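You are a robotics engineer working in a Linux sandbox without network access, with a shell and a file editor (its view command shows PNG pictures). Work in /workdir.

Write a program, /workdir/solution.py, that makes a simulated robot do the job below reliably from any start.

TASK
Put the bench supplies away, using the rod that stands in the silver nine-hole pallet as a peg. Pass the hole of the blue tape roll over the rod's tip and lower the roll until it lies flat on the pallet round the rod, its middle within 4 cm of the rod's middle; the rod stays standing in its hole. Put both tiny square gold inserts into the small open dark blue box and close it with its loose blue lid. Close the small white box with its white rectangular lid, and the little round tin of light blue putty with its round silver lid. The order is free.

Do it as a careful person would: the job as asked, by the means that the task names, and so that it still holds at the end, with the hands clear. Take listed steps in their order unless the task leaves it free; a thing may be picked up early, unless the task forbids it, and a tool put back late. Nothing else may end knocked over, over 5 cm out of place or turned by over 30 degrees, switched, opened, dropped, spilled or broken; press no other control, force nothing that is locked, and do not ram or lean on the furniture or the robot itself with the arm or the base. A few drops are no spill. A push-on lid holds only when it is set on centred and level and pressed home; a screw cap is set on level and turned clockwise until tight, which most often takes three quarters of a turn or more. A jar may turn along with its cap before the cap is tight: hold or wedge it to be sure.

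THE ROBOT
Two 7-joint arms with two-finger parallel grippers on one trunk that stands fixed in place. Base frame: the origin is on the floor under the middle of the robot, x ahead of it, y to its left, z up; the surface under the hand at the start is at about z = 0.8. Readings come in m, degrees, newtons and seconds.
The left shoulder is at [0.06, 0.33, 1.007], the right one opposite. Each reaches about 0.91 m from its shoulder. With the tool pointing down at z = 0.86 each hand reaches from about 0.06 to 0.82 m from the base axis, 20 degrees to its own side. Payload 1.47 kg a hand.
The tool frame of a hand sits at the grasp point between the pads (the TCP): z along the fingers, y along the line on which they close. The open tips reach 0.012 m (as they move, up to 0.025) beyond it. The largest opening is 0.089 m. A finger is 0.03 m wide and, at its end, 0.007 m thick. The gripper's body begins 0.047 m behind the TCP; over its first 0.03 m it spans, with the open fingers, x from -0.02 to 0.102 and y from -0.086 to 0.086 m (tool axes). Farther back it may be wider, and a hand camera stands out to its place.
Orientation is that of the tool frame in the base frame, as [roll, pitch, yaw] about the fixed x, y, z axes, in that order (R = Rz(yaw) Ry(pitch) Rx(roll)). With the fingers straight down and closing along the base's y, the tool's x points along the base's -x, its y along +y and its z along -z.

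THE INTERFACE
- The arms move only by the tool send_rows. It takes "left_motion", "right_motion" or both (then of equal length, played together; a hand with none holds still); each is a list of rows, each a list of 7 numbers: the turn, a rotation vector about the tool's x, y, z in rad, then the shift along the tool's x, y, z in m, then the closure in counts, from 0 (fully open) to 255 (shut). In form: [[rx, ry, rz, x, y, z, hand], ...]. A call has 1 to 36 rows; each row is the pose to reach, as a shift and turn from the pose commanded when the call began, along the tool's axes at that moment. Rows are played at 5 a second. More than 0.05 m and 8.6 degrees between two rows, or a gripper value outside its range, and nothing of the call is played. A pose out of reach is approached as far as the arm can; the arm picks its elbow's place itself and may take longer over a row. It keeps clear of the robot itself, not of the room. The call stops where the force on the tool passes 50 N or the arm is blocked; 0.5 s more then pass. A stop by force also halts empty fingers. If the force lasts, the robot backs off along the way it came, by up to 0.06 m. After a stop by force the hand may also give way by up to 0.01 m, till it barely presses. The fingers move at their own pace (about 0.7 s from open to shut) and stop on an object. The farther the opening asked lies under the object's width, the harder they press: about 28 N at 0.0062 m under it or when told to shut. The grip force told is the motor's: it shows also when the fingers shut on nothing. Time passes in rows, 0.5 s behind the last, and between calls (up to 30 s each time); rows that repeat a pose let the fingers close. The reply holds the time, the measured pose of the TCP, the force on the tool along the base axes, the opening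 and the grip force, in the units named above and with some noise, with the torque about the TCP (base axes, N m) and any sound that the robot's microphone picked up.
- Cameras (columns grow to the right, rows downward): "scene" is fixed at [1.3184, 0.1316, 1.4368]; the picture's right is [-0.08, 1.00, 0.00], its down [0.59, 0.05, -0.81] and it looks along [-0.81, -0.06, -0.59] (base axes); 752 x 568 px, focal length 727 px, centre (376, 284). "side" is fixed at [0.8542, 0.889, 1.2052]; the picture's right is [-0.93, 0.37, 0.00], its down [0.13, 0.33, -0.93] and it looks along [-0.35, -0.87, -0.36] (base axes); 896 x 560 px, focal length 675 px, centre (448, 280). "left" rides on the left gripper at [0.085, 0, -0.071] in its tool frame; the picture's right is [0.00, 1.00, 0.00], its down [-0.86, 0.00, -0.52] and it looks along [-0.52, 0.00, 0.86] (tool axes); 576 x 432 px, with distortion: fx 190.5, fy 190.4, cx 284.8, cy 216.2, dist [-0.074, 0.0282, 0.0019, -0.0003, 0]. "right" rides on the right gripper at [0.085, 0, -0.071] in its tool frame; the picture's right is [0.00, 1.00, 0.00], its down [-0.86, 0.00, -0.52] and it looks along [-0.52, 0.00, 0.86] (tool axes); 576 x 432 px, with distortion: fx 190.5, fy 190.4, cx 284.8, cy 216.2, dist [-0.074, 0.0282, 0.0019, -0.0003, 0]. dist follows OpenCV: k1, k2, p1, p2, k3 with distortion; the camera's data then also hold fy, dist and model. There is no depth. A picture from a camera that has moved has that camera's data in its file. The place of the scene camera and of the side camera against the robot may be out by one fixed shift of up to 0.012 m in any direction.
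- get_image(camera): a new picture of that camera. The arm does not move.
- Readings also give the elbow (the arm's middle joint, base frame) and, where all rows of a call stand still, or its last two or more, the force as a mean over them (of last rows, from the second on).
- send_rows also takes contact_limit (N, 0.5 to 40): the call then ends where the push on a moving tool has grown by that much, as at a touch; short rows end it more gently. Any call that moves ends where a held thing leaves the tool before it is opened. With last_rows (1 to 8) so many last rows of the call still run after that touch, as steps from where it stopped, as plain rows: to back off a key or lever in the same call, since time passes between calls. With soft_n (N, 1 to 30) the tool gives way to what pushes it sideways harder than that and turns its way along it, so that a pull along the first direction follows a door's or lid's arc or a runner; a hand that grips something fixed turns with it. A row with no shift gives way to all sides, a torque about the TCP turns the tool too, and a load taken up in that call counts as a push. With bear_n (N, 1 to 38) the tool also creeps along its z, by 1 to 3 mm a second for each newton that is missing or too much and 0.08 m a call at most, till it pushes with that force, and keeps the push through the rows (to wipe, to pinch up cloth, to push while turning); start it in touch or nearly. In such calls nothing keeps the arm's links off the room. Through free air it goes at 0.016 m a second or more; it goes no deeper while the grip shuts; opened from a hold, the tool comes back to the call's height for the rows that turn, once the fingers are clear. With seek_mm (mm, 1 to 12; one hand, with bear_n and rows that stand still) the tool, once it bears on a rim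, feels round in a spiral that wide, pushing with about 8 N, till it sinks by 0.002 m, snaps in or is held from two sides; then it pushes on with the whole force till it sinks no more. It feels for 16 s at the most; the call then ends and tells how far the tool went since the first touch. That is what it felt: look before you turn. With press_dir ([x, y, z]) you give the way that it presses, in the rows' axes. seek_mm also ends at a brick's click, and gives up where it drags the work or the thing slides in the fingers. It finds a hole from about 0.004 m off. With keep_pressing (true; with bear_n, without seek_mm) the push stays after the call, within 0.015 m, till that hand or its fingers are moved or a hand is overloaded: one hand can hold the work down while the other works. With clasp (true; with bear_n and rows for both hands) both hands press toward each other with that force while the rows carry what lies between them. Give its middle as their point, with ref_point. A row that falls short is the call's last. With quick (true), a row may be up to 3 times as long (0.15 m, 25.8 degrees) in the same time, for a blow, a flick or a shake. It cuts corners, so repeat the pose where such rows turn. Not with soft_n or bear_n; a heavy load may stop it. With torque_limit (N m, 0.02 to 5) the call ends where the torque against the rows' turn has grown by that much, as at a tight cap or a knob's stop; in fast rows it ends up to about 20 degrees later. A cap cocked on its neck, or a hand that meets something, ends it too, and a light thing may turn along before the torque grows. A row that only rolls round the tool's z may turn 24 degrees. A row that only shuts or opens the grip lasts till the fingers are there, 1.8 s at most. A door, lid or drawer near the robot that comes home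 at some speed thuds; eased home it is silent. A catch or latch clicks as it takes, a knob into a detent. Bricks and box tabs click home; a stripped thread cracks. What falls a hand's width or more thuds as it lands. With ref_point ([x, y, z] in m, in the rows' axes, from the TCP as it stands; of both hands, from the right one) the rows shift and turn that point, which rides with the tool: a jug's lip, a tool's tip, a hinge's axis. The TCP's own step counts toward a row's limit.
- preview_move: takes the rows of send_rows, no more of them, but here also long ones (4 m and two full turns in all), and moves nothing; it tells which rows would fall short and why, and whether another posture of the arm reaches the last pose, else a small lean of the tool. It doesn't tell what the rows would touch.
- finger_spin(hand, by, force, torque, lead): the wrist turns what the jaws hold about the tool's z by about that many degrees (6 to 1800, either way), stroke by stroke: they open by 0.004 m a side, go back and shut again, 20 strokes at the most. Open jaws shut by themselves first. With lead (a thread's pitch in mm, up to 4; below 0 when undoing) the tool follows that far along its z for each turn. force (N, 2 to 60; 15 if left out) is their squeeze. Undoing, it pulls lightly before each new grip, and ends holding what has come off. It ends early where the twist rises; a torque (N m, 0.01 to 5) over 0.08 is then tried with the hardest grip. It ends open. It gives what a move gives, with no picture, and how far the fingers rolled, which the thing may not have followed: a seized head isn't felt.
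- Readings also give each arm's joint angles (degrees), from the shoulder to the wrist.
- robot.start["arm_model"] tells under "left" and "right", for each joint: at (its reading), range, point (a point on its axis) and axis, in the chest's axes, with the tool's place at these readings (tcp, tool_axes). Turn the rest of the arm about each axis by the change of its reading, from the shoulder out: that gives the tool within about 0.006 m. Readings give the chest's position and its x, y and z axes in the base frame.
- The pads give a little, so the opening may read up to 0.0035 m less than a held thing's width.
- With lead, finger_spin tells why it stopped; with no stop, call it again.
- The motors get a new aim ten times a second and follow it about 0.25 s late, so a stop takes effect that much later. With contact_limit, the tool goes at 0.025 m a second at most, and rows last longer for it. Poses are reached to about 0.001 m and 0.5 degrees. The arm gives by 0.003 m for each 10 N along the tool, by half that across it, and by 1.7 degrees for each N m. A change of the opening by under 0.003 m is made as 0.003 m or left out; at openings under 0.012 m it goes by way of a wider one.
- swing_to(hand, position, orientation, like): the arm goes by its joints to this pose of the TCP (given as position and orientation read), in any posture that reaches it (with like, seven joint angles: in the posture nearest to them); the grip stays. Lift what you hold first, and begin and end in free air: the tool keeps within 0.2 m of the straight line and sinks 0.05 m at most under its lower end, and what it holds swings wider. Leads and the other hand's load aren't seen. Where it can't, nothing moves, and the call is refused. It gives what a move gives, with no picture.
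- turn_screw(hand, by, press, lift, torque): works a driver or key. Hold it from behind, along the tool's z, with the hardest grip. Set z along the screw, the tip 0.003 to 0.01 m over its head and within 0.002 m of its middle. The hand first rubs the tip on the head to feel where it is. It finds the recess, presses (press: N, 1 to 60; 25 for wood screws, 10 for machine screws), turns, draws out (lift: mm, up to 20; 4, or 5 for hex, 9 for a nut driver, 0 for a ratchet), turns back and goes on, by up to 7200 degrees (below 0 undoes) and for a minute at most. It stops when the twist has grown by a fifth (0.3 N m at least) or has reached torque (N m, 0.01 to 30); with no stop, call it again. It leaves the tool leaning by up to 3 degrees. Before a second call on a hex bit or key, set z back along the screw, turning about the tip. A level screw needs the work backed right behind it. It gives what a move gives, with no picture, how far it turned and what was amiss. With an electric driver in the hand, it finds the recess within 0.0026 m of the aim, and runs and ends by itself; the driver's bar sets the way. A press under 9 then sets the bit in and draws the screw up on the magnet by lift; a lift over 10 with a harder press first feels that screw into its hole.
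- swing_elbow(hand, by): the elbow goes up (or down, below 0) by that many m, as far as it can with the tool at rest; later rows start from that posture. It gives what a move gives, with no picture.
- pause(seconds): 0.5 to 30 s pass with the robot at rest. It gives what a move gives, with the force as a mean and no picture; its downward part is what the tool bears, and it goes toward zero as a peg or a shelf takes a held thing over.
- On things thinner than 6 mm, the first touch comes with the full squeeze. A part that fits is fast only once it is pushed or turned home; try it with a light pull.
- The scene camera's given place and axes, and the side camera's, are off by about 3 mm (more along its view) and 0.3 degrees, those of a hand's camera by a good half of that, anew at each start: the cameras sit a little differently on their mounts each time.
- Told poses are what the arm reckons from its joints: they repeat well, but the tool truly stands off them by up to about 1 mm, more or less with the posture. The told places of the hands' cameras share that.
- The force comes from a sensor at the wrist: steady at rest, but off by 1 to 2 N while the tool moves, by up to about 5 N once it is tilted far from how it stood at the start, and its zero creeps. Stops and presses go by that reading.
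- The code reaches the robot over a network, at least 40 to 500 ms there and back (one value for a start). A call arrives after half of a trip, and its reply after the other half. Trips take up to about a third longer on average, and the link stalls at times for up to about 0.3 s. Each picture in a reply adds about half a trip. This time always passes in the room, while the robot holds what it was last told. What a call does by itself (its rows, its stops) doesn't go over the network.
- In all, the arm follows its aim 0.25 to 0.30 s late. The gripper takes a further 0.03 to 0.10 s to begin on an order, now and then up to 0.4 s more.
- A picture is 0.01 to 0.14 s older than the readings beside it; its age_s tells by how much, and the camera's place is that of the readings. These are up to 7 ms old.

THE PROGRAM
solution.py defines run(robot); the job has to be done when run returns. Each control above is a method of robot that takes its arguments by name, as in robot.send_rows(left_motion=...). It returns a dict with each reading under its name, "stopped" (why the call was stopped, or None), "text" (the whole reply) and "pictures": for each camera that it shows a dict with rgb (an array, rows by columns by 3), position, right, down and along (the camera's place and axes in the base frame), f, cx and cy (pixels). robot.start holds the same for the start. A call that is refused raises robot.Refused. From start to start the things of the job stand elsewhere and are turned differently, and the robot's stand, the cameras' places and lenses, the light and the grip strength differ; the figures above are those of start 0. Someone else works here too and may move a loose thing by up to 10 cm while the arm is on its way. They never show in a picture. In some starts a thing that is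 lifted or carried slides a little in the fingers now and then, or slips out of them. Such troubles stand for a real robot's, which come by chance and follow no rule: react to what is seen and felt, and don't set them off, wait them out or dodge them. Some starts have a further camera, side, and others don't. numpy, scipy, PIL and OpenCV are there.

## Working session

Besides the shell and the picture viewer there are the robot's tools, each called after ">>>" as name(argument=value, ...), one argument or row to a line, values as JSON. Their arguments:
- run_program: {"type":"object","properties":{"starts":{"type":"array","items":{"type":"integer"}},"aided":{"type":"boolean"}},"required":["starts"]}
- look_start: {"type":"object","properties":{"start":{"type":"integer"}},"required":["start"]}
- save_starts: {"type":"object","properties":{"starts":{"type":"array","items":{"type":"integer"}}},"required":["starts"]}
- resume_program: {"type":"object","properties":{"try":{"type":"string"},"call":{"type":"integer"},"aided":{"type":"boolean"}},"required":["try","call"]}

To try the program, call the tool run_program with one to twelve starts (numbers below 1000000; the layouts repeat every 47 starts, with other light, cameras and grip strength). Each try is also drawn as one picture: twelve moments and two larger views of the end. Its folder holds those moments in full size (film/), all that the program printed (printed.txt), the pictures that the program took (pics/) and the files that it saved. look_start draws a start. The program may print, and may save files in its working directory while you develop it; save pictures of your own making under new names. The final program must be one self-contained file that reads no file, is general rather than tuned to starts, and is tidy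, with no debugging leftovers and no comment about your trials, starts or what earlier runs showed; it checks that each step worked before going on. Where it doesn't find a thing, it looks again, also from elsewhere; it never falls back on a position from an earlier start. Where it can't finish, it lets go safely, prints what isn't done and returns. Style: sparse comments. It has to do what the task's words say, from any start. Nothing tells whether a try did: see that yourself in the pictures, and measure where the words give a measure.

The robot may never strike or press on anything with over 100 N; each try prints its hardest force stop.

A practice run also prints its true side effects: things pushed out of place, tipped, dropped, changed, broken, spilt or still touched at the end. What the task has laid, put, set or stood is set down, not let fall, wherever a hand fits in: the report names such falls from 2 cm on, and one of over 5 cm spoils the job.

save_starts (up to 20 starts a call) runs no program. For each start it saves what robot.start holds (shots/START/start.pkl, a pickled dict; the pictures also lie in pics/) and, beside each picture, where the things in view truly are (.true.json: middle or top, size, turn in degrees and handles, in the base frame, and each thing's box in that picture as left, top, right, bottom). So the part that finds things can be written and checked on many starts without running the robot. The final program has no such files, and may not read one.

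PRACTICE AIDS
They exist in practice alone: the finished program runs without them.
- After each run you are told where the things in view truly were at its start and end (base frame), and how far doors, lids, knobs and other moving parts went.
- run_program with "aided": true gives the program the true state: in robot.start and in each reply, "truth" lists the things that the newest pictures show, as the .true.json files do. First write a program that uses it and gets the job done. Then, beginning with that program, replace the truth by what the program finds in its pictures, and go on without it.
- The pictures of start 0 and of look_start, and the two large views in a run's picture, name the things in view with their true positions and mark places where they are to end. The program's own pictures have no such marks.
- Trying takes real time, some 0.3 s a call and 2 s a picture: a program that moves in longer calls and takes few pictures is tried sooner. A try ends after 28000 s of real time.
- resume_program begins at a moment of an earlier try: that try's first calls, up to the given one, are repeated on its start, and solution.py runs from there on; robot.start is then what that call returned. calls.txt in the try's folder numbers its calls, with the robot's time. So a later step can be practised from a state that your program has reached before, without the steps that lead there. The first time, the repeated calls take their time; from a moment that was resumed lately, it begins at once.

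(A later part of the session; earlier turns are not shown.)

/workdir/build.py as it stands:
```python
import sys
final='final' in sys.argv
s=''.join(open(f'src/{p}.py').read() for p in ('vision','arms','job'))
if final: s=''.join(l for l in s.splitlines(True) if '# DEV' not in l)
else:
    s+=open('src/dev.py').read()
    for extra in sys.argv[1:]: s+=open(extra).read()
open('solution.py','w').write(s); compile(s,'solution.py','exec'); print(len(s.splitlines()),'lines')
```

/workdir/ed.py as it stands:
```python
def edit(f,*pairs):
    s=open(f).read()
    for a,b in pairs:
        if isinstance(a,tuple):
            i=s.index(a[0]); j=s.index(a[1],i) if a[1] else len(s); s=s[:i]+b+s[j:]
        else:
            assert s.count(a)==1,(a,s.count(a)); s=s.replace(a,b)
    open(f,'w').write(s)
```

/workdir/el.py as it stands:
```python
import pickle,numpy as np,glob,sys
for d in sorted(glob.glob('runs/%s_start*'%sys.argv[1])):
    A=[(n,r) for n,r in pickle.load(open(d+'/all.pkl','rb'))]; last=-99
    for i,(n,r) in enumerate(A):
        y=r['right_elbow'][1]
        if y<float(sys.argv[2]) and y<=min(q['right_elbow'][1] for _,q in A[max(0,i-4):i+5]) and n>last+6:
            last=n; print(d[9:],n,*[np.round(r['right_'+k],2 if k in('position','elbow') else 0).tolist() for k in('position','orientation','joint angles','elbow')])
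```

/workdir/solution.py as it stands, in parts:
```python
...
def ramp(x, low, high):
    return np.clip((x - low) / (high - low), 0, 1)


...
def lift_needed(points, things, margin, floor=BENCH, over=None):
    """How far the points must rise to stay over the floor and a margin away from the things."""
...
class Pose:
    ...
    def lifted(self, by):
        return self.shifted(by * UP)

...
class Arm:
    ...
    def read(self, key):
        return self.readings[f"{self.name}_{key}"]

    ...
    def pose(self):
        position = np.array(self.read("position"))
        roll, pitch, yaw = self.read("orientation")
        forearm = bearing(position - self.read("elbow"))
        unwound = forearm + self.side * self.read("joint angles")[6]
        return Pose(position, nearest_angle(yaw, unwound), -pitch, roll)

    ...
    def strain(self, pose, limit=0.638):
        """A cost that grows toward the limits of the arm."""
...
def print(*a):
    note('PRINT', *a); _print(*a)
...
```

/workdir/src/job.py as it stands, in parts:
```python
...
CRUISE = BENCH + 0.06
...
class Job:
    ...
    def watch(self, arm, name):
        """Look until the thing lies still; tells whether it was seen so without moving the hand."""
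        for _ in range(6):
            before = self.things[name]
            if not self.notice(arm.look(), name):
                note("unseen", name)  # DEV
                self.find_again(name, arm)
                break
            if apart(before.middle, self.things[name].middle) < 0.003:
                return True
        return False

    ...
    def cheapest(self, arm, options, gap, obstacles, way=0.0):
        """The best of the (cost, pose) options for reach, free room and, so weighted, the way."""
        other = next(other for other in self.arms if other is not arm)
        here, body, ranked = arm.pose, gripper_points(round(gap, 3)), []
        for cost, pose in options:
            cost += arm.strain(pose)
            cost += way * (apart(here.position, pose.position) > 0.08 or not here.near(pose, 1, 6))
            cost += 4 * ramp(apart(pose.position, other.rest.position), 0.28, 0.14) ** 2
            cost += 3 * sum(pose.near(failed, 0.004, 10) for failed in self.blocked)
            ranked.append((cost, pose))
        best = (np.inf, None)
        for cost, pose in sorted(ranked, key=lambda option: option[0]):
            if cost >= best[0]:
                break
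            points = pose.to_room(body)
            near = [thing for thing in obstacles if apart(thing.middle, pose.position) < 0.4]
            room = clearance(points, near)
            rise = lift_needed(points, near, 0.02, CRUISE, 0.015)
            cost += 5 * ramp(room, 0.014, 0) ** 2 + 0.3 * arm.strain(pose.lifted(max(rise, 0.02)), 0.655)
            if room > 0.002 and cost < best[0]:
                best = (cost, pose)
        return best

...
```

>>> resume_program(
  try="026_start76",
  call=300,
  aided=true,
)

```text
start 76: the program ran to its end; ended at 563 s after 8 calls; force stops 0; side effects: none; picture: runs/027_start76/film.png
truly, at the start (base frame, m): masking tape middle [0.717, -0.058, 0.812], turned 101.0 degrees; aluminium rod pallet middle [0.537, -0.245, 0.833], turned -15.0 degrees; square carbide insert middle [0.477, 0.021, 0.802], turned 72.0 degrees; insert box middle [0.559, 0.028, 0.823], turned -97.0 degrees; square carbide insert middle [0.715, 0.027, 0.802], turned 158.0 degrees; label box middle [0.518, 0.198, 0.822], turned -5.0 degrees; putty tin middle [0.583, 0.143, 0.806], turned 133.0 degrees; ruby tipped master pin middle [0.43, -0.48, 0.852], turned 180.0 degrees; insert box lid middle [0.42, 0.207, 0.806], turned 180.0 degrees; master pin stand middle [0.43, -0.48, 0.82], turned 180.0 degrees; label box lid middle [0.42, 0.077, 0.806], turned 180.0 degrees; felt oiling block middle [0.44, 0.4, 0.812], turned -165.0 degrees; chuck jaw middle [0.4, -0.807, 1.145], slid to -0.0 (shut 0.0, open 0.003); measuring spindle middle [0.4, -0.82, 1.124], turned to 0.0 degrees (shut 0.0, open 360.0); carbide rod blank middle [0.49, -0.276, 0.894], turned -15.0 degrees; putty tin lid middle [0.42, -0.053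, 0.803], turned 180.0 degrees
truly, at the end (base frame, m): masking tape middle [0.488, -0.258, 0.877], turned 127.0 degrees; aluminium rod pallet middle [0.537, -0.245, 0.833], turned -15.0 degrees; square carbide insert middle [0.555, 0.023, 0.804], turned -98.0 degrees; insert box middle [0.562, 0.027, 0.823], turned -98.0 degrees; square carbide insert middle [0.577, 0.033, 0.808], turned 40.0 degrees; label box middle [0.519, 0.198, 0.822], turned -6.0 degrees; putty tin middle [0.585, 0.142, 0.806], turned 134.0 degrees; carbide rod blank middle [0.49, -0.276, 0.894], turned -15.0 degrees; ruby tipped master pin middle [0.43, -0.48, 0.852], turned 180.0 degrees; felt oiling block middle [0.44, 0.4, 0.812], turned -165.0 degrees; label box lid middle [0.519, 0.198, 0.84], turned 174.0 degrees; master pin stand middle [0.43, -0.48, 0.82], turned 180.0 degrees; rubber stamp middle [0.45, 0.55, 0.839], turned -100.0 degrees; machine hatch door middle [0.44, -0.646, 1.366], slid to 0.0 (shut 0.0, open 0.37); putty tin lid middle [0.585, 0.142, 0.81], turned -156.0 degrees; bench brush middle [0.667, 0.497, 0.822], turned -160.0 degrees
truly, parts that move: chuck jaw slides from 0 (shut) to 3 (open) mm: -0 at the start, -0 to -0 on the way, -0 at the end; measuring spindle turns from 0 (shut) to 360 (open) degrees: 0 at the start, 0 to 0 on the way, 0 at the end; machine hatch door slides from 0 (shut) to 370 (open) mm: 0 at the start, 0 to 0 on the way, 0 at the end; station power selector turns from 0 (shut) to 60 (open) degrees: 60 at the start, 60 to 60 on the way, 60 at the end; demagnetiser lid turns from 0 (shut) to 105 (open) degrees: -0 at the start, -0 to -0 on the way, -0 at the end
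0 [ 0.512 -0.221  0.93 ] [ 71.  -8. -48. 133. -39.  46.  88.] [ 0.1  -0.35  1.3 ]
1 [ 0.478 -0.24   0.951] [ 68. -27. -48. 142. -48.  49.  70.] [ 0.06 -0.44  1.28]
2 [ 0.478 -0.24   0.951] [ 43. -20. -25. 144. -34.  41.  60.] [ 0.03 -0.38  1.3 ]
3 [ 0.444 -0.26   0.972] [ 45. -35. -32. 149. -32.  44.  32.] [-0.01 -0.44  1.27]
4 [ 0.445 -0.259  0.972] [ 40. -33. -27. 150. -27.  43.  29.] [-0.02 -0.43  1.28]
5 [ 0.433 -0.266  0.98 ] [ 41. -38. -29. 150. -26.  46.  20.] [-0.03 -0.44  1.27]
6 [ 0.433 -0.266  0.98 ] [ 36. -36. -25. 151. -22.  44.  16.] [-0.03 -0.43  1.27]
7 [ 0.426 -0.298  1.081] [ 36. -33. -23. 128. -15.  73.  13.] [-0.03 -0.42  1.28]
8 [ 0.421 -0.33   1.14 ] [  0. -21.  -0. 109.   0.  92.  -0.] [ 0.   -0.33  1.3 ]
```

```bash
cd /workdir && python3 build.py
```

```text
1718 lines
```

>>> run_program(
  starts=[95,98,101,104,107,110,113,116,119,122],
  aided=true,
)

```text
start 95: the program ran to its end; ended at 343 s after 216 calls; force stops 0; side effects: none; picture: runs/028_start95/film.png
truly, at the start (base frame, m): masking tape middle [0.679, 0.055, 0.812], turned -128.0 degrees; aluminium rod pallet middle [0.432, -0.284, 0.833], turned -155.0 degrees; square carbide insert middle [0.732, 0.274, 0.802], turned -29.0 degrees; insert box middle [0.496, 0.148, 0.823], turned 17.0 degrees; square carbide insert middle [0.547, 0.108, 0.802], turned 124.0 degrees; label box middle [0.675, 0.173, 0.822], turned -107.0 degrees; putty tin middle [0.511, -0.079, 0.806], turned 80.0 degrees; carbide rod blank middle [0.448, -0.23, 0.894], turned -155.0 degrees; label box lid middle [0.42, 0.166, 0.806], turned -180.0 degrees; insert box lid middle [0.42, 0.296, 0.806], turned -180.0 degrees; putty tin lid middle [0.42, 0.036, 0.803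], turned 180.0 degrees; felt oiling block middle [0.44, 0.45, 0.812], turned -165.0 degrees
truly, at the end (base frame, m): masking tape middle [0.436, -0.237, 0.877], turned -150.0 degrees; aluminium rod pallet middle [0.432, -0.284, 0.833], turned -155.0 degrees; square carbide insert middle [0.501, 0.087, 0.808], turned 90.0 degrees; insert box middle [0.498, 0.087, 0.823], turned -1.0 degrees; square carbide insert middle [0.495, 0.092, 0.808], turned 97.0 degrees; label box middle [0.677, 0.174, 0.822], turned -107.0 degrees; putty tin middle [0.513, -0.078, 0.806], turned 80.0 degrees; carbide rod blank middle [0.448, -0.23, 0.894], turned -156.0 degrees; ruby tipped master pin middle [0.43, -0.43, 0.852], turned -180.0 degrees; master pin stand middle [0.43, -0.43, 0.82], turned -180.0 degrees; machine hatch door middle [0.44, -0.595, 1.366], slid to 0.0 (shut 0.0, open 0.37); felt oiling block middle [0.44, 0.45, 0.812], turned -165.0 degrees; insert box lid middle [0.498, 0.087, 0.843], turned 179.0 degrees; label box lid middle [0.677, 0.174, 0.84], turned -107.0 degrees; putty tin lid middle [0.513, -0.078, 0.81], turned 155.0 degrees
truly, parts that move: machine hatch door slides from 0 (shut) to 370 (open) mm: 0 at the start, 0 to 0 on the way, 0 at the end
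second insert: it slipped from the fingers
All is put away.

start 98: the program ran to its end; ended at 275 s after 177 calls; force stops 0; side effects: none; picture: runs/028_start98/film.png
truly, at the start (base frame, m): masking tape middle [0.756, -0.19, 0.812], turned 75.0 degrees; aluminium rod pallet middle [0.584, -0.435, 0.833], turned -178.0 degrees; square carbide insert middle [0.765, 0.128, 0.802], turned -61.0 degrees; insert box middle [0.587, 0.286, 0.823], turned 67.0 degrees; square carbide insert middle [0.734, 0.277, 0.802], turned -113.0 degrees; label box middle [0.565, 0.201, 0.822], turned -172.0 degrees; putty tin middle [0.623, 0.065, 0.806], turned 93.0 degrees; insert box lid middle [0.42, 0.245, 0.806], turned -180.0 degrees; label box lid middle [0.42, 0.115, 0.806], turned -180.0 degrees; putty tin lid middle [0.42, -0.015, 0.803], turned 180.0 degrees; felt oiling block middle [0.44, 0.45, 0.812], turned -165.0 degrees
truly, at the end (base frame, m): masking tape middle [0.602, -0.383, 0.877], turned 56.0 degrees; aluminium rod pallet middle [0.584, -0.435, 0.833], turned -178.0 degrees; square carbide insert middle [0.58, 0.286, 0.809], turned -73.0 degrees; insert box middle [0.588, 0.286, 0.823], turned 67.0 degrees; square carbide insert middle [0.584, 0.286, 0.804], turned -78.0 degrees; label box middle [0.566, 0.201, 0.822], turned -172.0 degrees; putty tin middle [0.624, 0.064, 0.806], turned 95.0 degrees; ruby tipped master pin middle [0.43, -0.43, 0.852], turned -180.0 degrees; carbide rod blank middle [0.62, -0.392, 0.894], turned -178.0 degrees; master pin stand middle [0.43, -0.43, 0.82], turned -180.0 degrees; insert box lid middle [0.588, 0.286, 0.843], turned -113.0 degrees; felt oiling block middle [0.44,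 0.45, 0.812], turned -165.0 degrees; machine hatch door middle [0.44, -0.595, 1.366], slid to 0.0 (shut 0.0, open 0.37); label box lid middle [0.566, 0.201, 0.84], turned -172.0 degrees; rubber stamp middle [0.45, 0.6, 0.839], turned -100.0 degrees; chuck jaw middle [0.4, -0.757, 1.145], slid to -0.0 (shut 0.0, open 0.003)
truly, parts that move: machine hatch door slides from 0 (shut) to 370 (open) mm: 0 at the start, 0 to 0 on the way, 0 at the end; chuck jaw slides from 0 (shut) to 3 (open) mm: -0 at the start, -0 to -0 on the way, -0 at the end; demagnetiser lid turns from 0 (shut) to 105 (open) degrees: -0 at the start, -0 to -0 on the way, -0 at the end; spare key turns from 0 (shut) to 360 (open) degrees: 0 at the start, 0 to 0 on the way, 0 at the end; log-in key turns from 0 (shut) to 90 (open) degrees: 90 at the start, 90 to 90 on the way, 90 at the end; measure start button slides from 0 (shut) to 3 (open) mm: -0 at the start, -0 to -0 on the way, -0 at the end
All is put away.

start 101: the program ran to its end; ended at 284 s after 180 calls; force stops 0; side effects: none; picture: runs/028_start101/film.png
truly, at the start (base frame, m): masking tape middle [0.615, 0.003, 0.812], turned 7.0 degrees; aluminium rod pallet middle [0.527, -0.267, 0.833], turned -165.0 degrees; square carbide insert middle [0.777, 0.184, 0.802], turned 14.0 degrees; insert box middle [0.644, 0.225, 0.823], turned 121.0 degrees; square carbide insert middle [0.504, 0.087, 0.802], turned 89.0 degrees; label box middle [0.475, 0.265, 0.822], turned 6.0 degrees; putty tin middle [0.384, -0.115, 0.806], turned -128.0 degrees; insert box lid middle [0.42, 0.271, 0.806], turned 180.0 degrees; carbide rod blank middle [0.552, -0.216, 0.894], turned -165.0 degrees; label box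 lid middle [0.42, 0.141, 0.806], turned 180.0 degrees; putty tin lid middle [0.42, 0.011, 0.803], turned 180.0 degrees; felt oiling block middle [0.44, 0.45, 0.812], turned -165.0 degrees
truly, at the end (base frame, m): masking tape middle [0.538, -0.222, 0.877], turned -15.0 degrees; aluminium rod pallet middle [0.527, -0.267, 0.833], turned -165.0 degrees; square carbide insert middle [0.643, 0.226, 0.809], turned -63.0 degrees; insert box middle [0.645, 0.225, 0.823], turned 121.0 degrees; square carbide insert middle [0.641, 0.225, 0.804], turned 91.0 degrees; label box middle [0.477, 0.265, 0.822], turned 6.0 degrees; putty tin middle [0.385, -0.115, 0.806], turned -128.0 degrees; carbide rod blank middle [0.552, -0.216, 0.894], turned -165.0 degrees; label box lid middle [0.477, 0.265, 0.84], turned -174.0 degrees; ruby tipped master pin middle [0.43, -0.43, 0.852], turned 180.0 degrees; master pin stand middle [0.43, -0.43, 0.82], turned 180.0 degrees; machine hatch door middle [0.44, -0.596, 1.366], slid to 0.0 (shut 0.0, open 0.37); felt oiling block middle [0.44, 0.45, 0.812], turned -165.0 degrees; insert box lid middle [0.645, 0.225, 0.843], turned 121.0 degrees; putty tin lid middle [0.385, -0.115, 0.81], turned 176.0 degrees; rubber stamp middle [0.45, 0.6, 0.839], turned -100.0 degrees
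truly, parts that move: machine hatch door slides from 0 (shut) to 370 (open) mm: 0 at the start, 0 to 0 on the way, 0 at the end
All is put away.

start 104: the program ran to its end; ended at 318 s after 170 calls; force stops 0; side effects: none; picture: runs/028_start104/film.png
truly, at the start (base frame, m): masking tape middle [0.515, -0.443, 0.812], turned 25.0 degrees; aluminium rod pallet middle [0.245, -0.64, 0.833], turned -15.0 degrees; square carbide insert middle [0.759, -0.474, 0.802], turned -149.0 degrees; insert box middle [0.564, -0.269, 0.823], turned 63.0 degrees; square carbide insert middle [0.612, -0.38, 0.802], turned 125.0 degrees; label box middle [0.677, -0.366, 0.822], turned 48.0 degrees; putty tin middle [0.441, -0.359, 0.806], turned -94.0 degrees; insert box lid middle [0.528, -0.136, 0.806], turned 135.0 degrees; felt oiling block middle [0.629, -0.064, 0.812], turned 150.0 degrees; label box lid middle [0.436, -0.228, 0.806], turned 135.0 degrees; rubber stamp middle [0.742, 0.035, 0.839], turned -145.0 degrees; putty tin lid middle [0.344, -0.32, 0.803], turned 135.0 degrees; carbide rod blank middle [0.198, -0.67, 0.894], turned -15.0 degrees; steel setting block middle [0.634, -0.613, 0.811], turned 135.0 degrees
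truly, at the end (base frame, m): masking tape middle [0.204, -0.656, 0.877], turned -30.0 degrees; aluminium rod pallet middle [0.245, -0.64, 0.833], turned -15.0 degrees; square carbide insert middle [0.561, -0.272, 0.809], turned -173.0 degrees; insert box middle [0.564, -0.27, 0.823], turned 63.0 degrees; label box middle [0.679, -0.366, 0.822], turned 48.0 degrees; putty tin middle [0.442, -0.359, 0.806], turned -92.0 degrees; putty tin lid middle [0.442, -0.359, 0.81], turned 135.0 degrees; insert box lid middle [0.564, -0.27, 0.843], turned 63.0 degrees; label box lid middle [0.679, -0.366, 0.84], turned 48.0 degrees
truly, parts that move: station power selector turns from 0 (shut) to 60 (open) degrees: 60 at the start, 60 to 60 on the way, 60 at the end; demagnetiser lid turns from 0 (shut) to 105 (open) degrees: -0 at the start, -0 to -0 on the way, -0 at the end; ink pad lid turns from 0 (shut) to 180 (open) degrees: 180 at the start, 180 to 180 on the way, 180 at the end
All is put away.

start 107: the program ran to its end; ended at 312 s after 182 calls; force stops 0; side effects: none; picture: runs/028_start107/film.png
truly, at the start (base frame, m): masking tape middle [0.663, -0.193, 0.812], turned 143.0 degrees; aluminium rod pallet middle [0.685, -0.39, 0.833], turned -153.0 degrees; square carbide insert middle [0.559, 0.056, 0.802], turned 158.0 degrees; insert box middle [0.632, 0.162, 0.823], turned 63.0 degrees; square carbide insert middle [0.754, 0.07, 0.802], turned 165.0 degrees; label box middle [0.684, 0.083, 0.822], turned 53.0 degrees; putty tin middle [0.497, -0.121, 0.806], turned -48.0 degrees; putty tin lid middle [0.386, -0.08, 0.803], turned 180.0 degrees; insert box lid middle [0.386, 0.18, 0.806], turned 180.0 degrees;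 ruby tipped master pin middle [0.43, -0.43, 0.852], turned 180.0 degrees; label box lid middle [0.386, 0.05, 0.806], turned 180.0 degrees; master pin stand middle [0.43, -0.43, 0.82], turned 180.0 degrees; carbide rod blank middle [0.699, -0.335, 0.894], turned -153.0 degrees; felt oiling block middle [0.44, 0.45, 0.812], turned -165.0 degrees
truly, at the end (base frame, m): masking tape middle [0.682, -0.336, 0.877], turned 144.0 degrees; aluminium rod pallet middle [0.685, -0.39, 0.833], turned -153.0 degrees; square carbide insert middle [0.632, 0.164, 0.804], turned 150.0 degrees; insert box middle [0.633, 0.163, 0.823], turned 62.0 degrees; square carbide insert middle [0.632, 0.163, 0.809], turned 161.0 degrees; label box middle [0.68, 0.087, 0.822], turned 52.0 degrees; putty tin middle [0.502, -0.121, 0.806], turned -39.0 degrees; ruby tipped master pin middle [0.43, -0.43, 0.852], turned 180.0 degrees; master pin stand middle [0.43, -0.43, 0.82], turned 180.0 degrees; felt oiling block middle [0.44, 0.45, 0.812], turned -165.0 degrees; machine hatch door middle [0.44, -0.596, 1.366], slid to 0.0 (shut 0.0, open 0.37); carbide rod blank middle [0.699, -0.335, 0.894], turned -153.0 degrees; putty tin lid middle [0.502, -0.121, 0.81], turned 157.0 degrees; insert box lid middle [0.633, 0.163, 0.843], turned -118.0 degrees; rubber stamp middle [0.45, 0.6, 0.839], turned -100.0 degrees; chuck jaw middle [0.4, -0.757, 1.145], slid to -0.0 (shut 0.0, open 0.003)
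truly, parts that move: machine hatch door slides from 0 (shut) to 370 (open) mm: 0 at the start, 0 to 0 on the way, 0 at the end; chuck jaw slides from 0 (shut) to 3 (open) mm: -0 at the start, -0 to -0 on the way, -0 at the end; spare key turns from 0 (shut) to 360 (open) degrees: 0 at the start, 0 to 0 on the way, 0 at the end; measuring spindle turns from 0 (shut) to 360 (open) degrees: 0 at the start, 0 to 0 on the way, 0 at the end; log-in key turns from 0 (shut) to 90 (open) degrees: 90 at the start, 90 to 90 on the way, 90 at the end; measure start button slides from 0 (shut) to 3 (open) mm: -0 at the start, -0 to -0 on the way, -0 at the end
All is put away.

start 110: the program ran to its end; ended at 279 s after 177 calls; force stops 0; side effects: none; picture: runs/028_start110/film.png
truly, at the start (base frame, m): masking tape middle [0.716, 0.054, 0.812], turned 71.0 degrees; aluminium rod pallet middle [0.721, -0.173, 0.833], turned -160.0 degrees; square carbide insert middle [0.806, 0.294, 0.802], turned 126.0 degrees; insert box middle [0.69, 0.328, 0.823], turned 97.0 degrees; square carbide insert middle [0.76, 0.168, 0.802], turned 36.0 degrees; label box middle [0.666, 0.204, 0.822], turned -104.0 degrees; putty tin middle [0.516, 0.099, 0.806], turned -99.0 degrees; insert box lid middle [0.42, 0.293, 0.806], turned -180.0 degrees; label box lid middle [0.42, 0.163, 0.806], turned -180.0 degrees; putty tin lid middle [0.42, 0.033, 0.803], turned 180.0 degrees; felt oiling block middle [0.44, 0.5, 0.812], turned -165.0 degrees; ruby tipped master pin middle [0.43, -0.38, 0.852], turned -180.0 degrees; carbide rod blank middle [0.741, -0.121, 0.894], turned -160.0 degrees; master pin stand middle [0.43, -0.38, 0.82], turned -180.0 degrees
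truly, at the end (base frame, m): masking tape middle [0.728, -0.128, 0.877], turned 50.0 degrees; aluminium rod pallet middle [0.721, -0.173, 0.833], turned -160.0 degrees; square carbide insert middle [0.706, 0.328, 0.804], turned 99.0 degrees; insert box middle [0.691, 0.328, 0.823], turned 98.0 degrees; square carbide insert middle [0.686, 0.327, 0.804], turned 101.0 degrees; label box middle [0.666, 0.204, 0.822], turned -104.0 degrees; putty tin middle [0.519, 0.098, 0.806], turned -101.0 degrees; ruby tipped master pin middle [0.43, -0.38, 0.852], turned -180.0 degrees; machine hatch door middle [0.44, -0.545, 1.366], slid to 0.0 (shut 0.0, open 0.37); master pin stand middle [0.43, -0.38, 0.82], turned -180.0 degrees; felt oiling block middle [0.44, 0.5, 0.812], turned -165.0 degrees; insert box lid middle [0.691, 0.328, 0.843], turned -82.0 degrees; label box lid middle [0.666, 0.204, 0.84], turned -104.0 degrees; putty tin lid middle [0.519, 0.098, 0.81], turned -156.0 degrees; rubber stamp middle [0.45, 0.65, 0.839], turned -100.0 degrees
truly, parts that move: machine hatch door slides from 0 (shut) to 370 (open) mm: 0 at the start, 0 to 0 on the way, 0 at the end; station power selector turns from 0 (shut) to 60 (open) degrees: 60 at the start, 60 to 60 on the way, 60 at the end; demagnetiser lid turns from 0 (shut) to 105 (open) degrees: -0 at the start, -0 to -0 on the way, -0 at the end
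All is put away.

start 113: the program ran to its end; ended at 365 s after 181 calls; force stops 0; side effects: none; picture: runs/028_start113/film.png
truly, at the start (base frame, m): masking tape middle [0.668, -0.013, 0.812], turned 93.0 degrees; aluminium rod pallet middle [0.591, -0.233, 0.833], turned -61.0 degrees; square carbide insert middle [0.749, 0.133, 0.802], turned 113.0 degrees; insert box middle [0.659, 0.314, 0.823], turned -58.0 degrees; square carbide insert middle [0.714, 0.275, 0.802], turned -114.0 degrees; label box middle [0.561, 0.083, 0.822], turned -129.0 degrees; putty tin middle [0.534, -0.049, 0.806], turned 164.0 degrees; carbide rod blank middle [0.536, -0.221, 0.894], turned -61.0 degrees; putty tin lid middle [0.42, -0.014, 0.803], turned 180.0 degrees; label box lid middle [0.42, 0.116, 0.806], turned -180.0 degrees; insert box lid middle [0.42, 0.246, 0.806], turned -180.0 degrees; ruby tipped master pin middle [0.43, -0.43, 0.852], turned -180.0 degrees; master pin stand middle [0.43, -0.43, 0.82], turned -180.0 degrees; felt oiling block middle [0.44, 0.45, 0.812], turned -165.0 degrees
truly, at the end (base frame, m): masking tape middle [0.548, -0.206, 0.877], turned 55.0 degrees; aluminium rod pallet middle [0.591, -0.233, 0.833], turned -61.0 degrees; square carbide insert middle [0.662, 0.314, 0.804], turned 78.0 degrees; insert box middle [0.662, 0.315, 0.823], turned -58.0 degrees; square carbide insert middle [0.661, 0.311, 0.809], turned -88.0 degrees; label box middle [0.558, 0.081, 0.822], turned -131.0 degrees; putty tin middle [0.532, -0.046, 0.806], turned 172.0 degrees; carbide rod blank middle [0.536, -0.221, 0.894], turned -61.0 degrees; ruby tipped master pin middle [0.43, -0.43, 0.852], turned -180.0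 degrees; master pin stand middle [0.43, -0.43, 0.82], turned -180.0 degrees; machine hatch door middle [0.44, -0.595, 1.366], slid to 0.0 (shut 0.0, open 0.37); felt oiling block middle [0.44, 0.45, 0.812], turned -165.0 degrees; insert box lid middle [0.662, 0.315, 0.843], turned 122.0 degrees; label box lid middle [0.558, 0.081, 0.84], turned -131.0 degrees; rubber stamp middle [0.45, 0.6, 0.839], turned -100.0 degrees; bench brush middle [0.667, 0.547, 0.822], turned -160.0 degrees
truly, parts that move: machine hatch door slides from 0 (shut) to 370 (open) mm: 0 at the start, 0 to 0 on the way, 0 at the end
All is put away.

start 116: the program ran to its end; ended at 385 s after 217 calls; force stops 0; side effects: none; picture: runs/028_start116/film.png
truly, at the start (base frame, m): masking tape middle [0.624, 0.118, 0.812], turned 68.0 degrees; aluminium rod pallet middle [0.532, -0.246, 0.833], turned -114.0 degrees; square carbide insert middle [0.748, 0.182, 0.802], turned -37.0 degrees; insert box middle [0.54, 0.262, 0.823], turned -37.0 degrees; square carbide insert middle [0.542, 0.334, 0.802], turned 29.0 degrees; label box middle [0.624, 0.294, 0.822], turned 135.0 degrees; putty tin middle [0.478, -0.024, 0.806], turned -107.0 degrees; carbide rod blank middle [0.509, -0.195, 0.894], turned -114.0 degrees; putty tin lid middle [0.42, 0.042, 0.803], turned 180.0 degrees; label box lid middle [0.42, 0.172, 0.806], turned 180.0 degrees; insert box lid middle [0.42, 0.302, 0.806], turned 180.0 degrees; felt oiling block middle [0.44, 0.45, 0.812], turned -165.0 degrees; rubber stamp middle [0.45, 0.6, 0.839], turned -100.0 degrees
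truly, at the end (base frame, m): masking tape middle [0.496, -0.206, 0.877], turned 48.0 degrees; aluminium rod pallet middle [0.532, -0.246, 0.833], turned -114.0 degrees; square carbide insert middle [0.538, 0.263, 0.804], turned -33.0 degrees; insert box middle [0.542, 0.261, 0.823], turned -37.0 degrees; square carbide insert middle [0.548, 0.258, 0.807], turned 56.0 degrees; label box middle [0.62, 0.293, 0.822], turned 134.0 degrees; putty tin middle [0.479, -0.025, 0.806], turned -105.0 degrees; carbide rod blank middle [0.509, -0.195, 0.894], turned -114.0 degrees; ruby tipped master pin middle [0.43, -0.43, 0.852], turned 180.0 degrees; insert box lid middle [0.542, 0.261, 0.843], turned 143.0 degrees; master pin stand middle [0.43, -0.43, 0.82], turned 180.0 degrees; machine hatch door middle [0.44, -0.596, 1.366], slid to 0.0 (shut 0.0, open 0.37); felt oiling block middle [0.44, 0.45, 0.812], turned -165.0 degrees; label box lid middle [0.62, 0.293, 0.84], turned 134.0 degrees; rubber stamp middle [0.45, 0.6, 0.839], turned -100.0 degrees; bench brush middle [0.667, 0.547, 0.822], turned -160.0 degrees
truly, parts that move: machine hatch door slides from 0 (shut) to 370 (open) mm: 0 at the start, 0 to 0 on the way, 0 at the end; demagnetiser lid turns from 0 (shut) to 105 (open) degrees: -0 at the start, -0 to -0 on the way, -0 at the end; station power selector turns from 0 (shut) to 60 (open) degrees: 60 at the start, 60 to 60 on the way, 60 at the end; reset button slides from 0 (shut) to 4 (open) mm: -0 at the start, -0 to -0 on the way, -0 at the end; ink pad lid turns from 0 (shut) to 180 (open) degrees: 180 at the start, 180 to 180 on the way, 180 at the end
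All is put away.

start 119: the program ran to its end; ended at 315 s after 189 calls; force stops 0; side effects: none; picture: runs/028_start119/film.png
truly, at the start (base frame, m): masking tape middle [0.677, 0.09, 0.812], turned 172.0 degrees; aluminium rod pallet middle [0.477, -0.088, 0.833], turned -4.0 degrees; square carbide insert middle [0.608, 0.399, 0.802], turned -131.0 degrees; insert box middle [0.619, 0.212, 0.823], turned -50.0 degrees; square carbide insert middle [0.682, 0.224, 0.802], turned -144.0 degrees; label box middle [0.611, 0.316, 0.822], turned -103.0 degrees; putty tin middle [0.454, 0.037, 0.806], turned 9.0 degrees; carbide rod blank middle [0.437, -0.127, 0.894], turned -4.0 degrees; insert box lid middle [0.47, 0.348, 0.806], turned -180.0 degrees; label box lid middle [0.47, 0.218, 0.806], turned -180.0 degrees; putty tin lid middle [0.47, 0.088, 0.803], turned 180.0 degrees; felt oiling block middle [0.49, 0.5, 0.812], turned -165.0 degrees; ruby tipped master pin middle [0.48, -0.38, 0.852], turned -180.0 degrees
truly, at the end (base frame, m): masking tape middle [0.441, -0.113, 0.877], turned 132.0 degrees; aluminium rod pallet middle [0.477, -0.088, 0.833], turned -4.0 degrees; square carbide insert middle [0.618, 0.207, 0.804], turned -50.0 degrees; insert box middle [0.62, 0.212, 0.823], turned -50.0 degrees; square carbide insert middle [0.608, 0.199, 0.808], turned 118.0 degrees; label box middle [0.612, 0.316, 0.822], turned -103.0 degrees; putty tin middle [0.455, 0.039, 0.806], turned 11.0 degrees; ruby tipped master pin middle [0.48, -0.38, 0.852], turned -180.0 degrees; carbide rod blank middle [0.437, -0.127, 0.894], turned -4.0 degrees; machine hatch door middle [0.49, -0.545, 1.366], slid to 0.0 (shut 0.0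, open 0.37); master pin stand middle [0.48, -0.38, 0.82], turned -180.0 degrees; label box lid middle [0.612, 0.316, 0.84], turned -103.0 degrees; insert box lid middle [0.62, 0.212, 0.843], turned 130.0 degrees; felt oiling block middle [0.49, 0.5, 0.812], turned -165.0 degrees; putty tin lid middle [0.455, 0.039, 0.81], turned -160.0 degrees
truly, parts that move: machine hatch door slides from 0 (shut) to 370 (open) mm: 0 at the start, 0 to 0 on the way, 0 at the end
All is put away.

start 122: the program ran to its end; ended at 280 s after 177 calls; force stops 0; side effects: none; picture: runs/028_start122/film.png
truly, at the start (base frame, m): masking tape middle [0.656, -0.081, 0.812], turned 51.0 degrees; aluminium rod pallet middle [0.465, -0.069, 0.833], turned -75.0 degrees; square carbide insert middle [0.38, 0.301, 0.802], turned 154.0 degrees; insert box middle [0.544, 0.307, 0.823], turned 96.0 degrees; square carbide insert middle [0.739, 0.391, 0.802], turned 44.0 degrees; label box middle [0.467, 0.395, 0.822], turned 41.0 degrees; putty tin middle [0.674, 0.19, 0.806], turned 65.0 degrees; carbide rod blank middle [0.415, -0.044, 0.894], turned -75.0 degrees; putty tin lid middle [0.37, 0.092, 0.803], turned 180.0 degrees; label box lid middle [0.37, 0.222, 0.806], turned -180.0 degrees; felt oiling block middle [0.39, 0.5, 0.812], turned -165.0 degrees; rubber stamp middle [0.4, 0.65, 0.839], turned -100.0 degrees; insert box lid middle [0.37, 0.352, 0.806], turned -180.0 degrees; bench brush middle [0.617, 0.597, 0.822], turned -160.0 degrees
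truly, at the end (base frame, m): masking tape middle [0.411, -0.061, 0.877], turned 71.0 degrees; aluminium rod pallet middle [0.465, -0.069, 0.833], turned -75.0 degrees; square carbide insert middle [0.554, 0.308, 0.804], turned 100.0 degrees; insert box middle [0.548, 0.307, 0.823], turned 96.0 degrees; square carbide insert middle [0.536, 0.3, 0.804], turned 5.0 degrees; label box middle [0.468, 0.395, 0.822], turned 41.0 degrees; putty tin middle [0.676, 0.189, 0.806], turned 67.0 degrees; ruby tipped master pin middle [0.38, -0.38, 0.852], turned -180.0 degrees; label box lid middle [0.468, 0.395, 0.84], turned -139.0 degrees; machine hatch door middle [0.39, -0.545, 1.366], slid to 0.0 (shut 0.0, open 0.37); insert box lid middle [0.548, 0.307, 0.843], turned 96.0 degrees; master pin stand middle [0.38, -0.38, 0.82], turned -180.0 degrees; felt oiling block middle [0.39, 0.5, 0.812], turned -165.0 degrees; carbide rod blank middle [0.415, -0.044, 0.894], turned -75.0 degrees; measuring spindle middle [0.35, -0.72, 1.124], turned to 0.0 degrees (shut 0.0, open 360.0); bench brush middle [0.617, 0.597, 0.822], turned -160.0 degrees
truly, parts that move: machine hatch door slides from 0 (shut) to 370 (open) mm: 0 at the start, 0 to 0 on the way, 0 at the end; measuring spindle turns from 0 (shut) to 360 (open) degrees: 0 at the start, 0 to 0 on the way, 0 at the end; demagnetiser lid turns from 0 (shut) to 105 (open) degrees: -0 at the start, -0 to -0 on the way, -0 at the end
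All is put away.
```

```bash
cd /workdir && python3 sq.py 028 | cut -c1-220 | head -70; python3 el.py 028 -0.42
```

```text
start101 <white> <tin> <first> <second> <blue> <tape> end 180 284.0s elbow -.3690
start104 <white> s <tin> refit 97:moved tape roll .0798 <first> <second> s <blue> <tape> end 170 317.9s elbow -.3849
start107 s <white> s <tin> <first> refit <second> s <blue> <tape> end 182 311.8s elbow -.4329
start110 s <white> <tin> <first> <second> <blue> <tape> end 177 279.1s elbow -.3391
start113 s <white> s <tin> <first> refit <second> s <blue> <tape> end 181 365.1s elbow -.3501
start116 s <white> <tin> <first> 153:MISSING at first second in <second> <blue> <tape> end 217 385.3s elbow -.3560
start119 <white> s <tin> <first> <second> <blue> <tape> end 189 315.2s elbow -.3332
start122 <white> <tin> <first> 126:moved blue box .0060 <second> s <blue> <tape> end 177 279.6s elbow -.3570
start95 refit s <white> refit s <tin> 98:moved blue box .0601 <first> 124:slip <second> s <blue> refit <tape> end 216 342.5s elbow -.3910
start98 s <white> <tin> <first> <second> <blue> <tape> end 177 275.3s elbow -.3550
start107 0 [0.43, -0.18, 1.06] [-180.0, 0.0, 180.0] [83.0, -26.0, -48.0, 116.0, -20.0, 82.0, -140.0] [0.09, -0.43, 1.29]
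```

View /workdir/runs/028_start107/film.png

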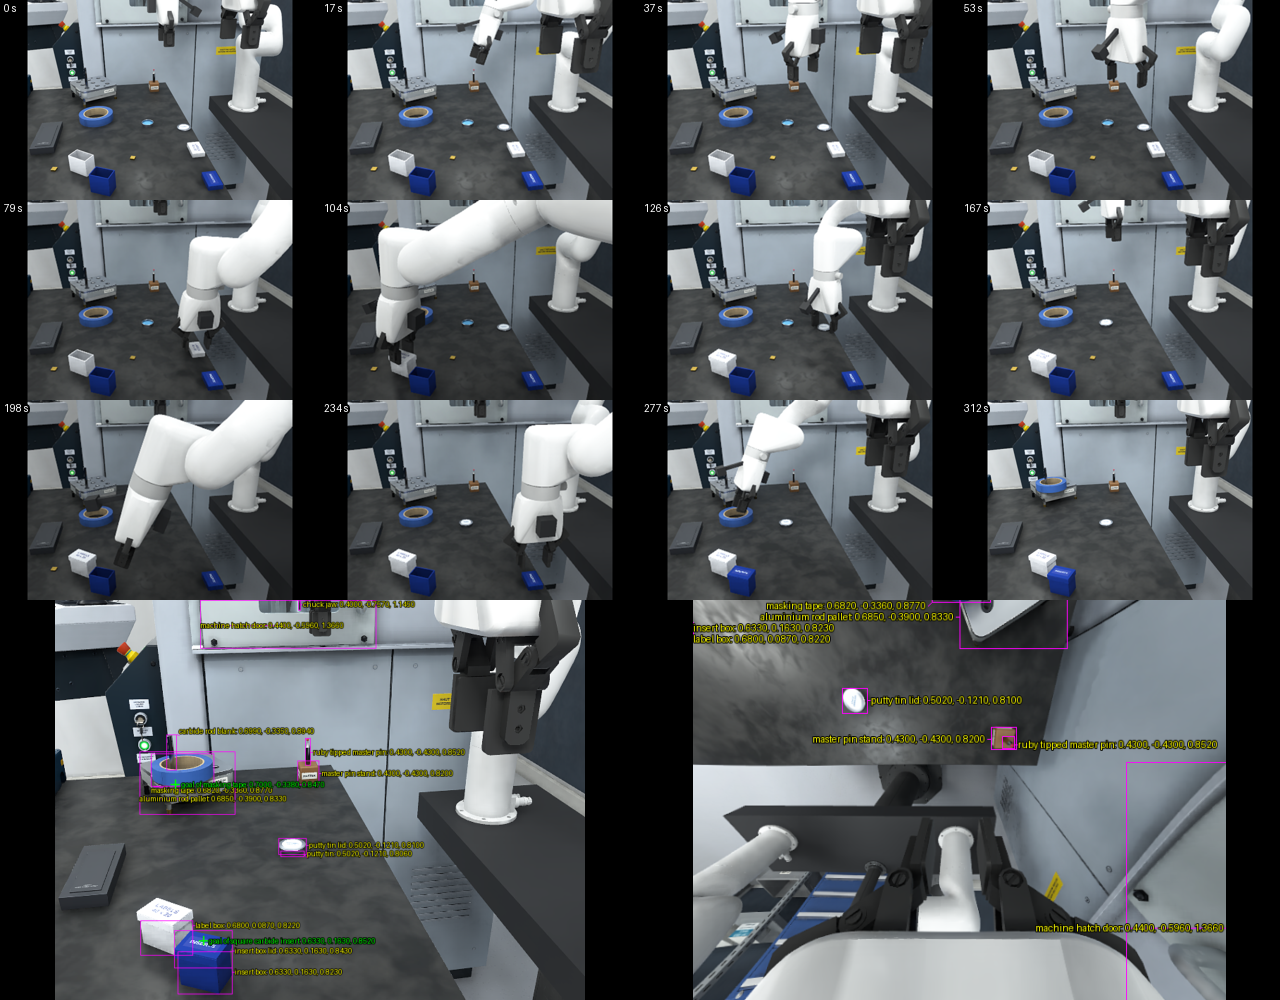

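```bash
cd /workdir && awk '$1>=120 && $1<=175' runs/028_start116/notes.txt | cut -c1-190; echo; awk '$1>=40 && $1<=80' runs/028_start107/notes.txt | cut -c1-170; ls runs/028_start107/film runs/028_start107 | head -40
```

```text
120 220.8 insert -.0000 [-.0005 .0009 .0206] .9482
125 227.5 gold .2550
153 267.9 MISSING at first second insert
165 288.0    contrast .4219 .2283
165 288.0 survey pallet 0.69 0mm; tape roll 0.96 0mm; blue box 0.94 1mm; blue lid 0.96 1mm; white lid 0.84 1mm; tin lid 0.93 1mm; rod 0.00 5mm MISSING
165 288.0 DONE second insert
168 293.9 grasp blue lid left [.4201 .3021 .8249 -.1300 .0000] .0510 [.0000 -.0000 .0189]
172 299.4    close 1.000 [.0002 .0002 -.0002] False
173 302.9    touch .0005
175 306.3    gap .0504 mount [.0001 -.0021 -.0016 -.0003 .0017 -.0011]

 40  58.8    contrast .7072 .1384
 40  58.8 survey pallet 0.73 5mm; tape roll 0.91 2mm; white box 1.00 2mm; blue box 0.89 1mm; putty tin 1.00 1mm; white lid 1.00 2mm; blue lid 0.99 2mm; tin lid 0.85 1mm; 
 43  74.0 grasp white lid left [.3866 .0498 .8286 -90.1 8.0] .0350 [-.0017 -.0000 .0226]
 47  79.0    close 1.000 [.0001 -.0003 -.0002] False
 48  82.2    touch .0008
 50  85.0    gap .0348 mount [.0014 -.0029 -.0022 -.0040 -.0019 -.0000]
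 53  89.7 place white box [.6831 .0830 .8726 -36.9 8.1] held [-.0007 -.0001 .0228] .9510
 53  89.7    err load [.0030 -.0004 .0005] box [.0018 -.0004 .0000] tilt 0 .0129
 56  95.1 lid sunk -.0010
 57 104.5   >> send_rows {'bear_n': 14, 'seek_mm': 3} d bears again, or is held from two sides {'the left went': [-0.0025, 0.0046, -0.0094]}
 60 107.8 DONE white lid
 65 118.0 grasp tin lid right [.3855 -.0811 .8238 40.0 .0000] .0460 [.0000 -.0000 .0206]
 69 123.0    close .8742 [-.0003 -.0002 -.0002] False
 70 125.9    touch .0004
 72 128.5    gap .0447 mount [.0007 -.0003 -.0004 -.0007 -.0017 -.0023]
 75 131.8 place putty tin [.4973 -.1213 .8349 20.0 -.0302] held [-.0003 .0006 .0207] .7826
 75 131.8    err load [-.0016 -.0007 -.0004] box [-.0002 -.0010 -.0005] tilt 0 .2302
 78 138.1 lid sunk .0012
 79 155.6   >> send_rows {'bear_n': 14, 'seek_mm': 3}  {'the right went': [0.0031, -0.0002, 0.0]}
 80 156.6 lid sunk .0039
runs/028_start107:
all.pkl
calls.txt
film
film.png
looks.pkl
notes.txt
pics
printed.txt
solution.py

runs/028_start107/film:
00_0s.png
01_17s.png
02_37s.png
03_53s.png
04_79s.png
05_104s.png
06_126s.png
07_167s.png
08_198s.png
09_234s.png
10_277s.png
11_312s.png
```

```bash
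cd /workdir && python3 build.py final && awk 'length>100{print FILENAME": "FNR": "$0}' solution.py; grep -n "note(\|_M\b\|DEV\|truth\|open(" solution.py; python3 -m pyflakes solution.py 2>&1 | head -3; python3 - <<'E'
import ast,re,collections
s=open('solution.py').read(); t=ast.parse(s)
names=collections.Counter(re.findall(r'[A-Za-z_]\w*',s))
defs=set()
for n in ast.walk(t):
    if isinstance(n,(ast.FunctionDef,ast.ClassDef)): defs.add(n.name)
    elif isinstance(n,ast.Name) and isinstance(n.ctx,ast.Store): defs.add(n.id)
    elif isinstance(n,ast.Attribute) and isinstance(n.ctx,ast.Store): defs.add(n.attr)
    elif isinstance(n,ast.alias): defs.add(n.asname or n.name)
print('once:',[d for d in defs if names[d]<2])
for f in ast.walk(t):
    if isinstance(f,ast.FunctionDef):
        st={n.id for n in ast.walk(f) if isinstance(n,ast.Name) and isinstance(n.ctx,ast.Store)}|{a.arg for a in f.args.args}
        ld={n.id for n in ast.walk(f) if isinstance(n,ast.Name) and isinstance(n.ctx,ast.Load)}
        u=st-ld-{'_','self','cls'}
        if u: print(f.name,u)
E
grep -n "#" solution.py | cut -c1-130
```

```text
1624 lines
solution.py: 1243:             cost += 5 * ramp(room, 0.014, 0) ** 2 + 0.3 * arm.strain(pose.lifted(max(rise, 0.02)), 0.655)
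python3.13: No module named pyflakes
once: ['run']
17:# ---------------------------------------------------------------- geometry
61:# ---------------------------------------------------------------- the things
67:    period: int = 0     # the turn after which it looks the same; 0 if round
68:    wall: float = 0     # of a thing that is open at the top
69:    solid: bool = True  # whether its whole silhouette shows in its tint
70:    loops: tuple = ()   # further edges as (polygon, depth under the top), the tint to their left
71:    sure: tuple = (0.6, 0.5)  # the least share of edges and of tint that a sighting needs
176:# ---------------------------------------------------------------- the gripper's shape
224:# ---------------------------------------------------------------- seeing
628:# ---------------------------------------------------------------- the arms
630:UPRIGHT = [0, -20, 0, 108, 0, 92, 0]  # joint angles with the elbow over the shoulder
702:        self.rightmost = 0  # the azimuth up to which the room is known to be free
846:# ---------------------------------------------------------------- holds and places
855:WAY_WEIGHTS = (0.3, 0.3, 0.6, 1, 2, 3, 3, 3)  # each new look makes a change of plan dearer
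856:TAPE_WALL, TAPE_GRIP = 0.0208, 0.0455  # as the flat pads take it, and how far from the middle
858:        "tin lid": ("putty tin", 0.0045)}  # what it closes, and how deep it sinks over the rim
863:    held: Thing   # in the tool frame
865:    spare: float  # from the finger tips down to the thing's underside
979:# ---------------------------------------------------------------- the job
983:AROUND = ((0, 0, 0), (0.04, 0.07, 50), (-0.08, 0, 0), (0.04, -0.07, -50))  # ahead, beside, twist
1000:        self.rod_seat = None  # the pallet's turn and the hole
1005:        self.carried = {}  # each thing that has been in a hand, as it was when it left it
1006:        self.origin = None  # where the last thing was taken from
1026:    # -------------------------------------------- getting about
1058:    # -------------------------------------------- finding things
1223:    # -------------------------------------------- choosing poses
1278:    # -------------------------------------------- taking and bringing
1408:    # -------------------------------------------- things that have fallen
1487:    # -------------------------------------------- the steps
```

```bash
cd /workdir && python3 - <<'E'
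from ed import edit
edit('src/job.py',('''            rise = lift_needed(points, near, 0.02, CRUISE, 0.015)
            cost += 5 * ramp(room, 0.014, 0) ** 2 + 0.3 * arm.strain(pose.lifted(max(rise, 0.02)), 0.655)
''','''            above = pose.lifted(max(lift_needed(points, near, 0.02, CRUISE, 0.015), 0.02))
            cost += 5 * ramp(room, 0.014, 0) ** 2 + 0.3 * arm.strain(above, 0.655)
'''),('''"""Look until the thing lies still; tells whether it was seen so without moving the hand."""''','''"""Look until two sightings agree; tells whether they did without moving the hand."""'''))
E
cp src/*.py src_v2/; python3 build.py final && awk 'length>100' solution.py; md5sum solution.py; cp solution.py final_v1.py
```

```text
1624 lines
fd1a162fc7392b69c7cadf7d733d4096  solution.py
```

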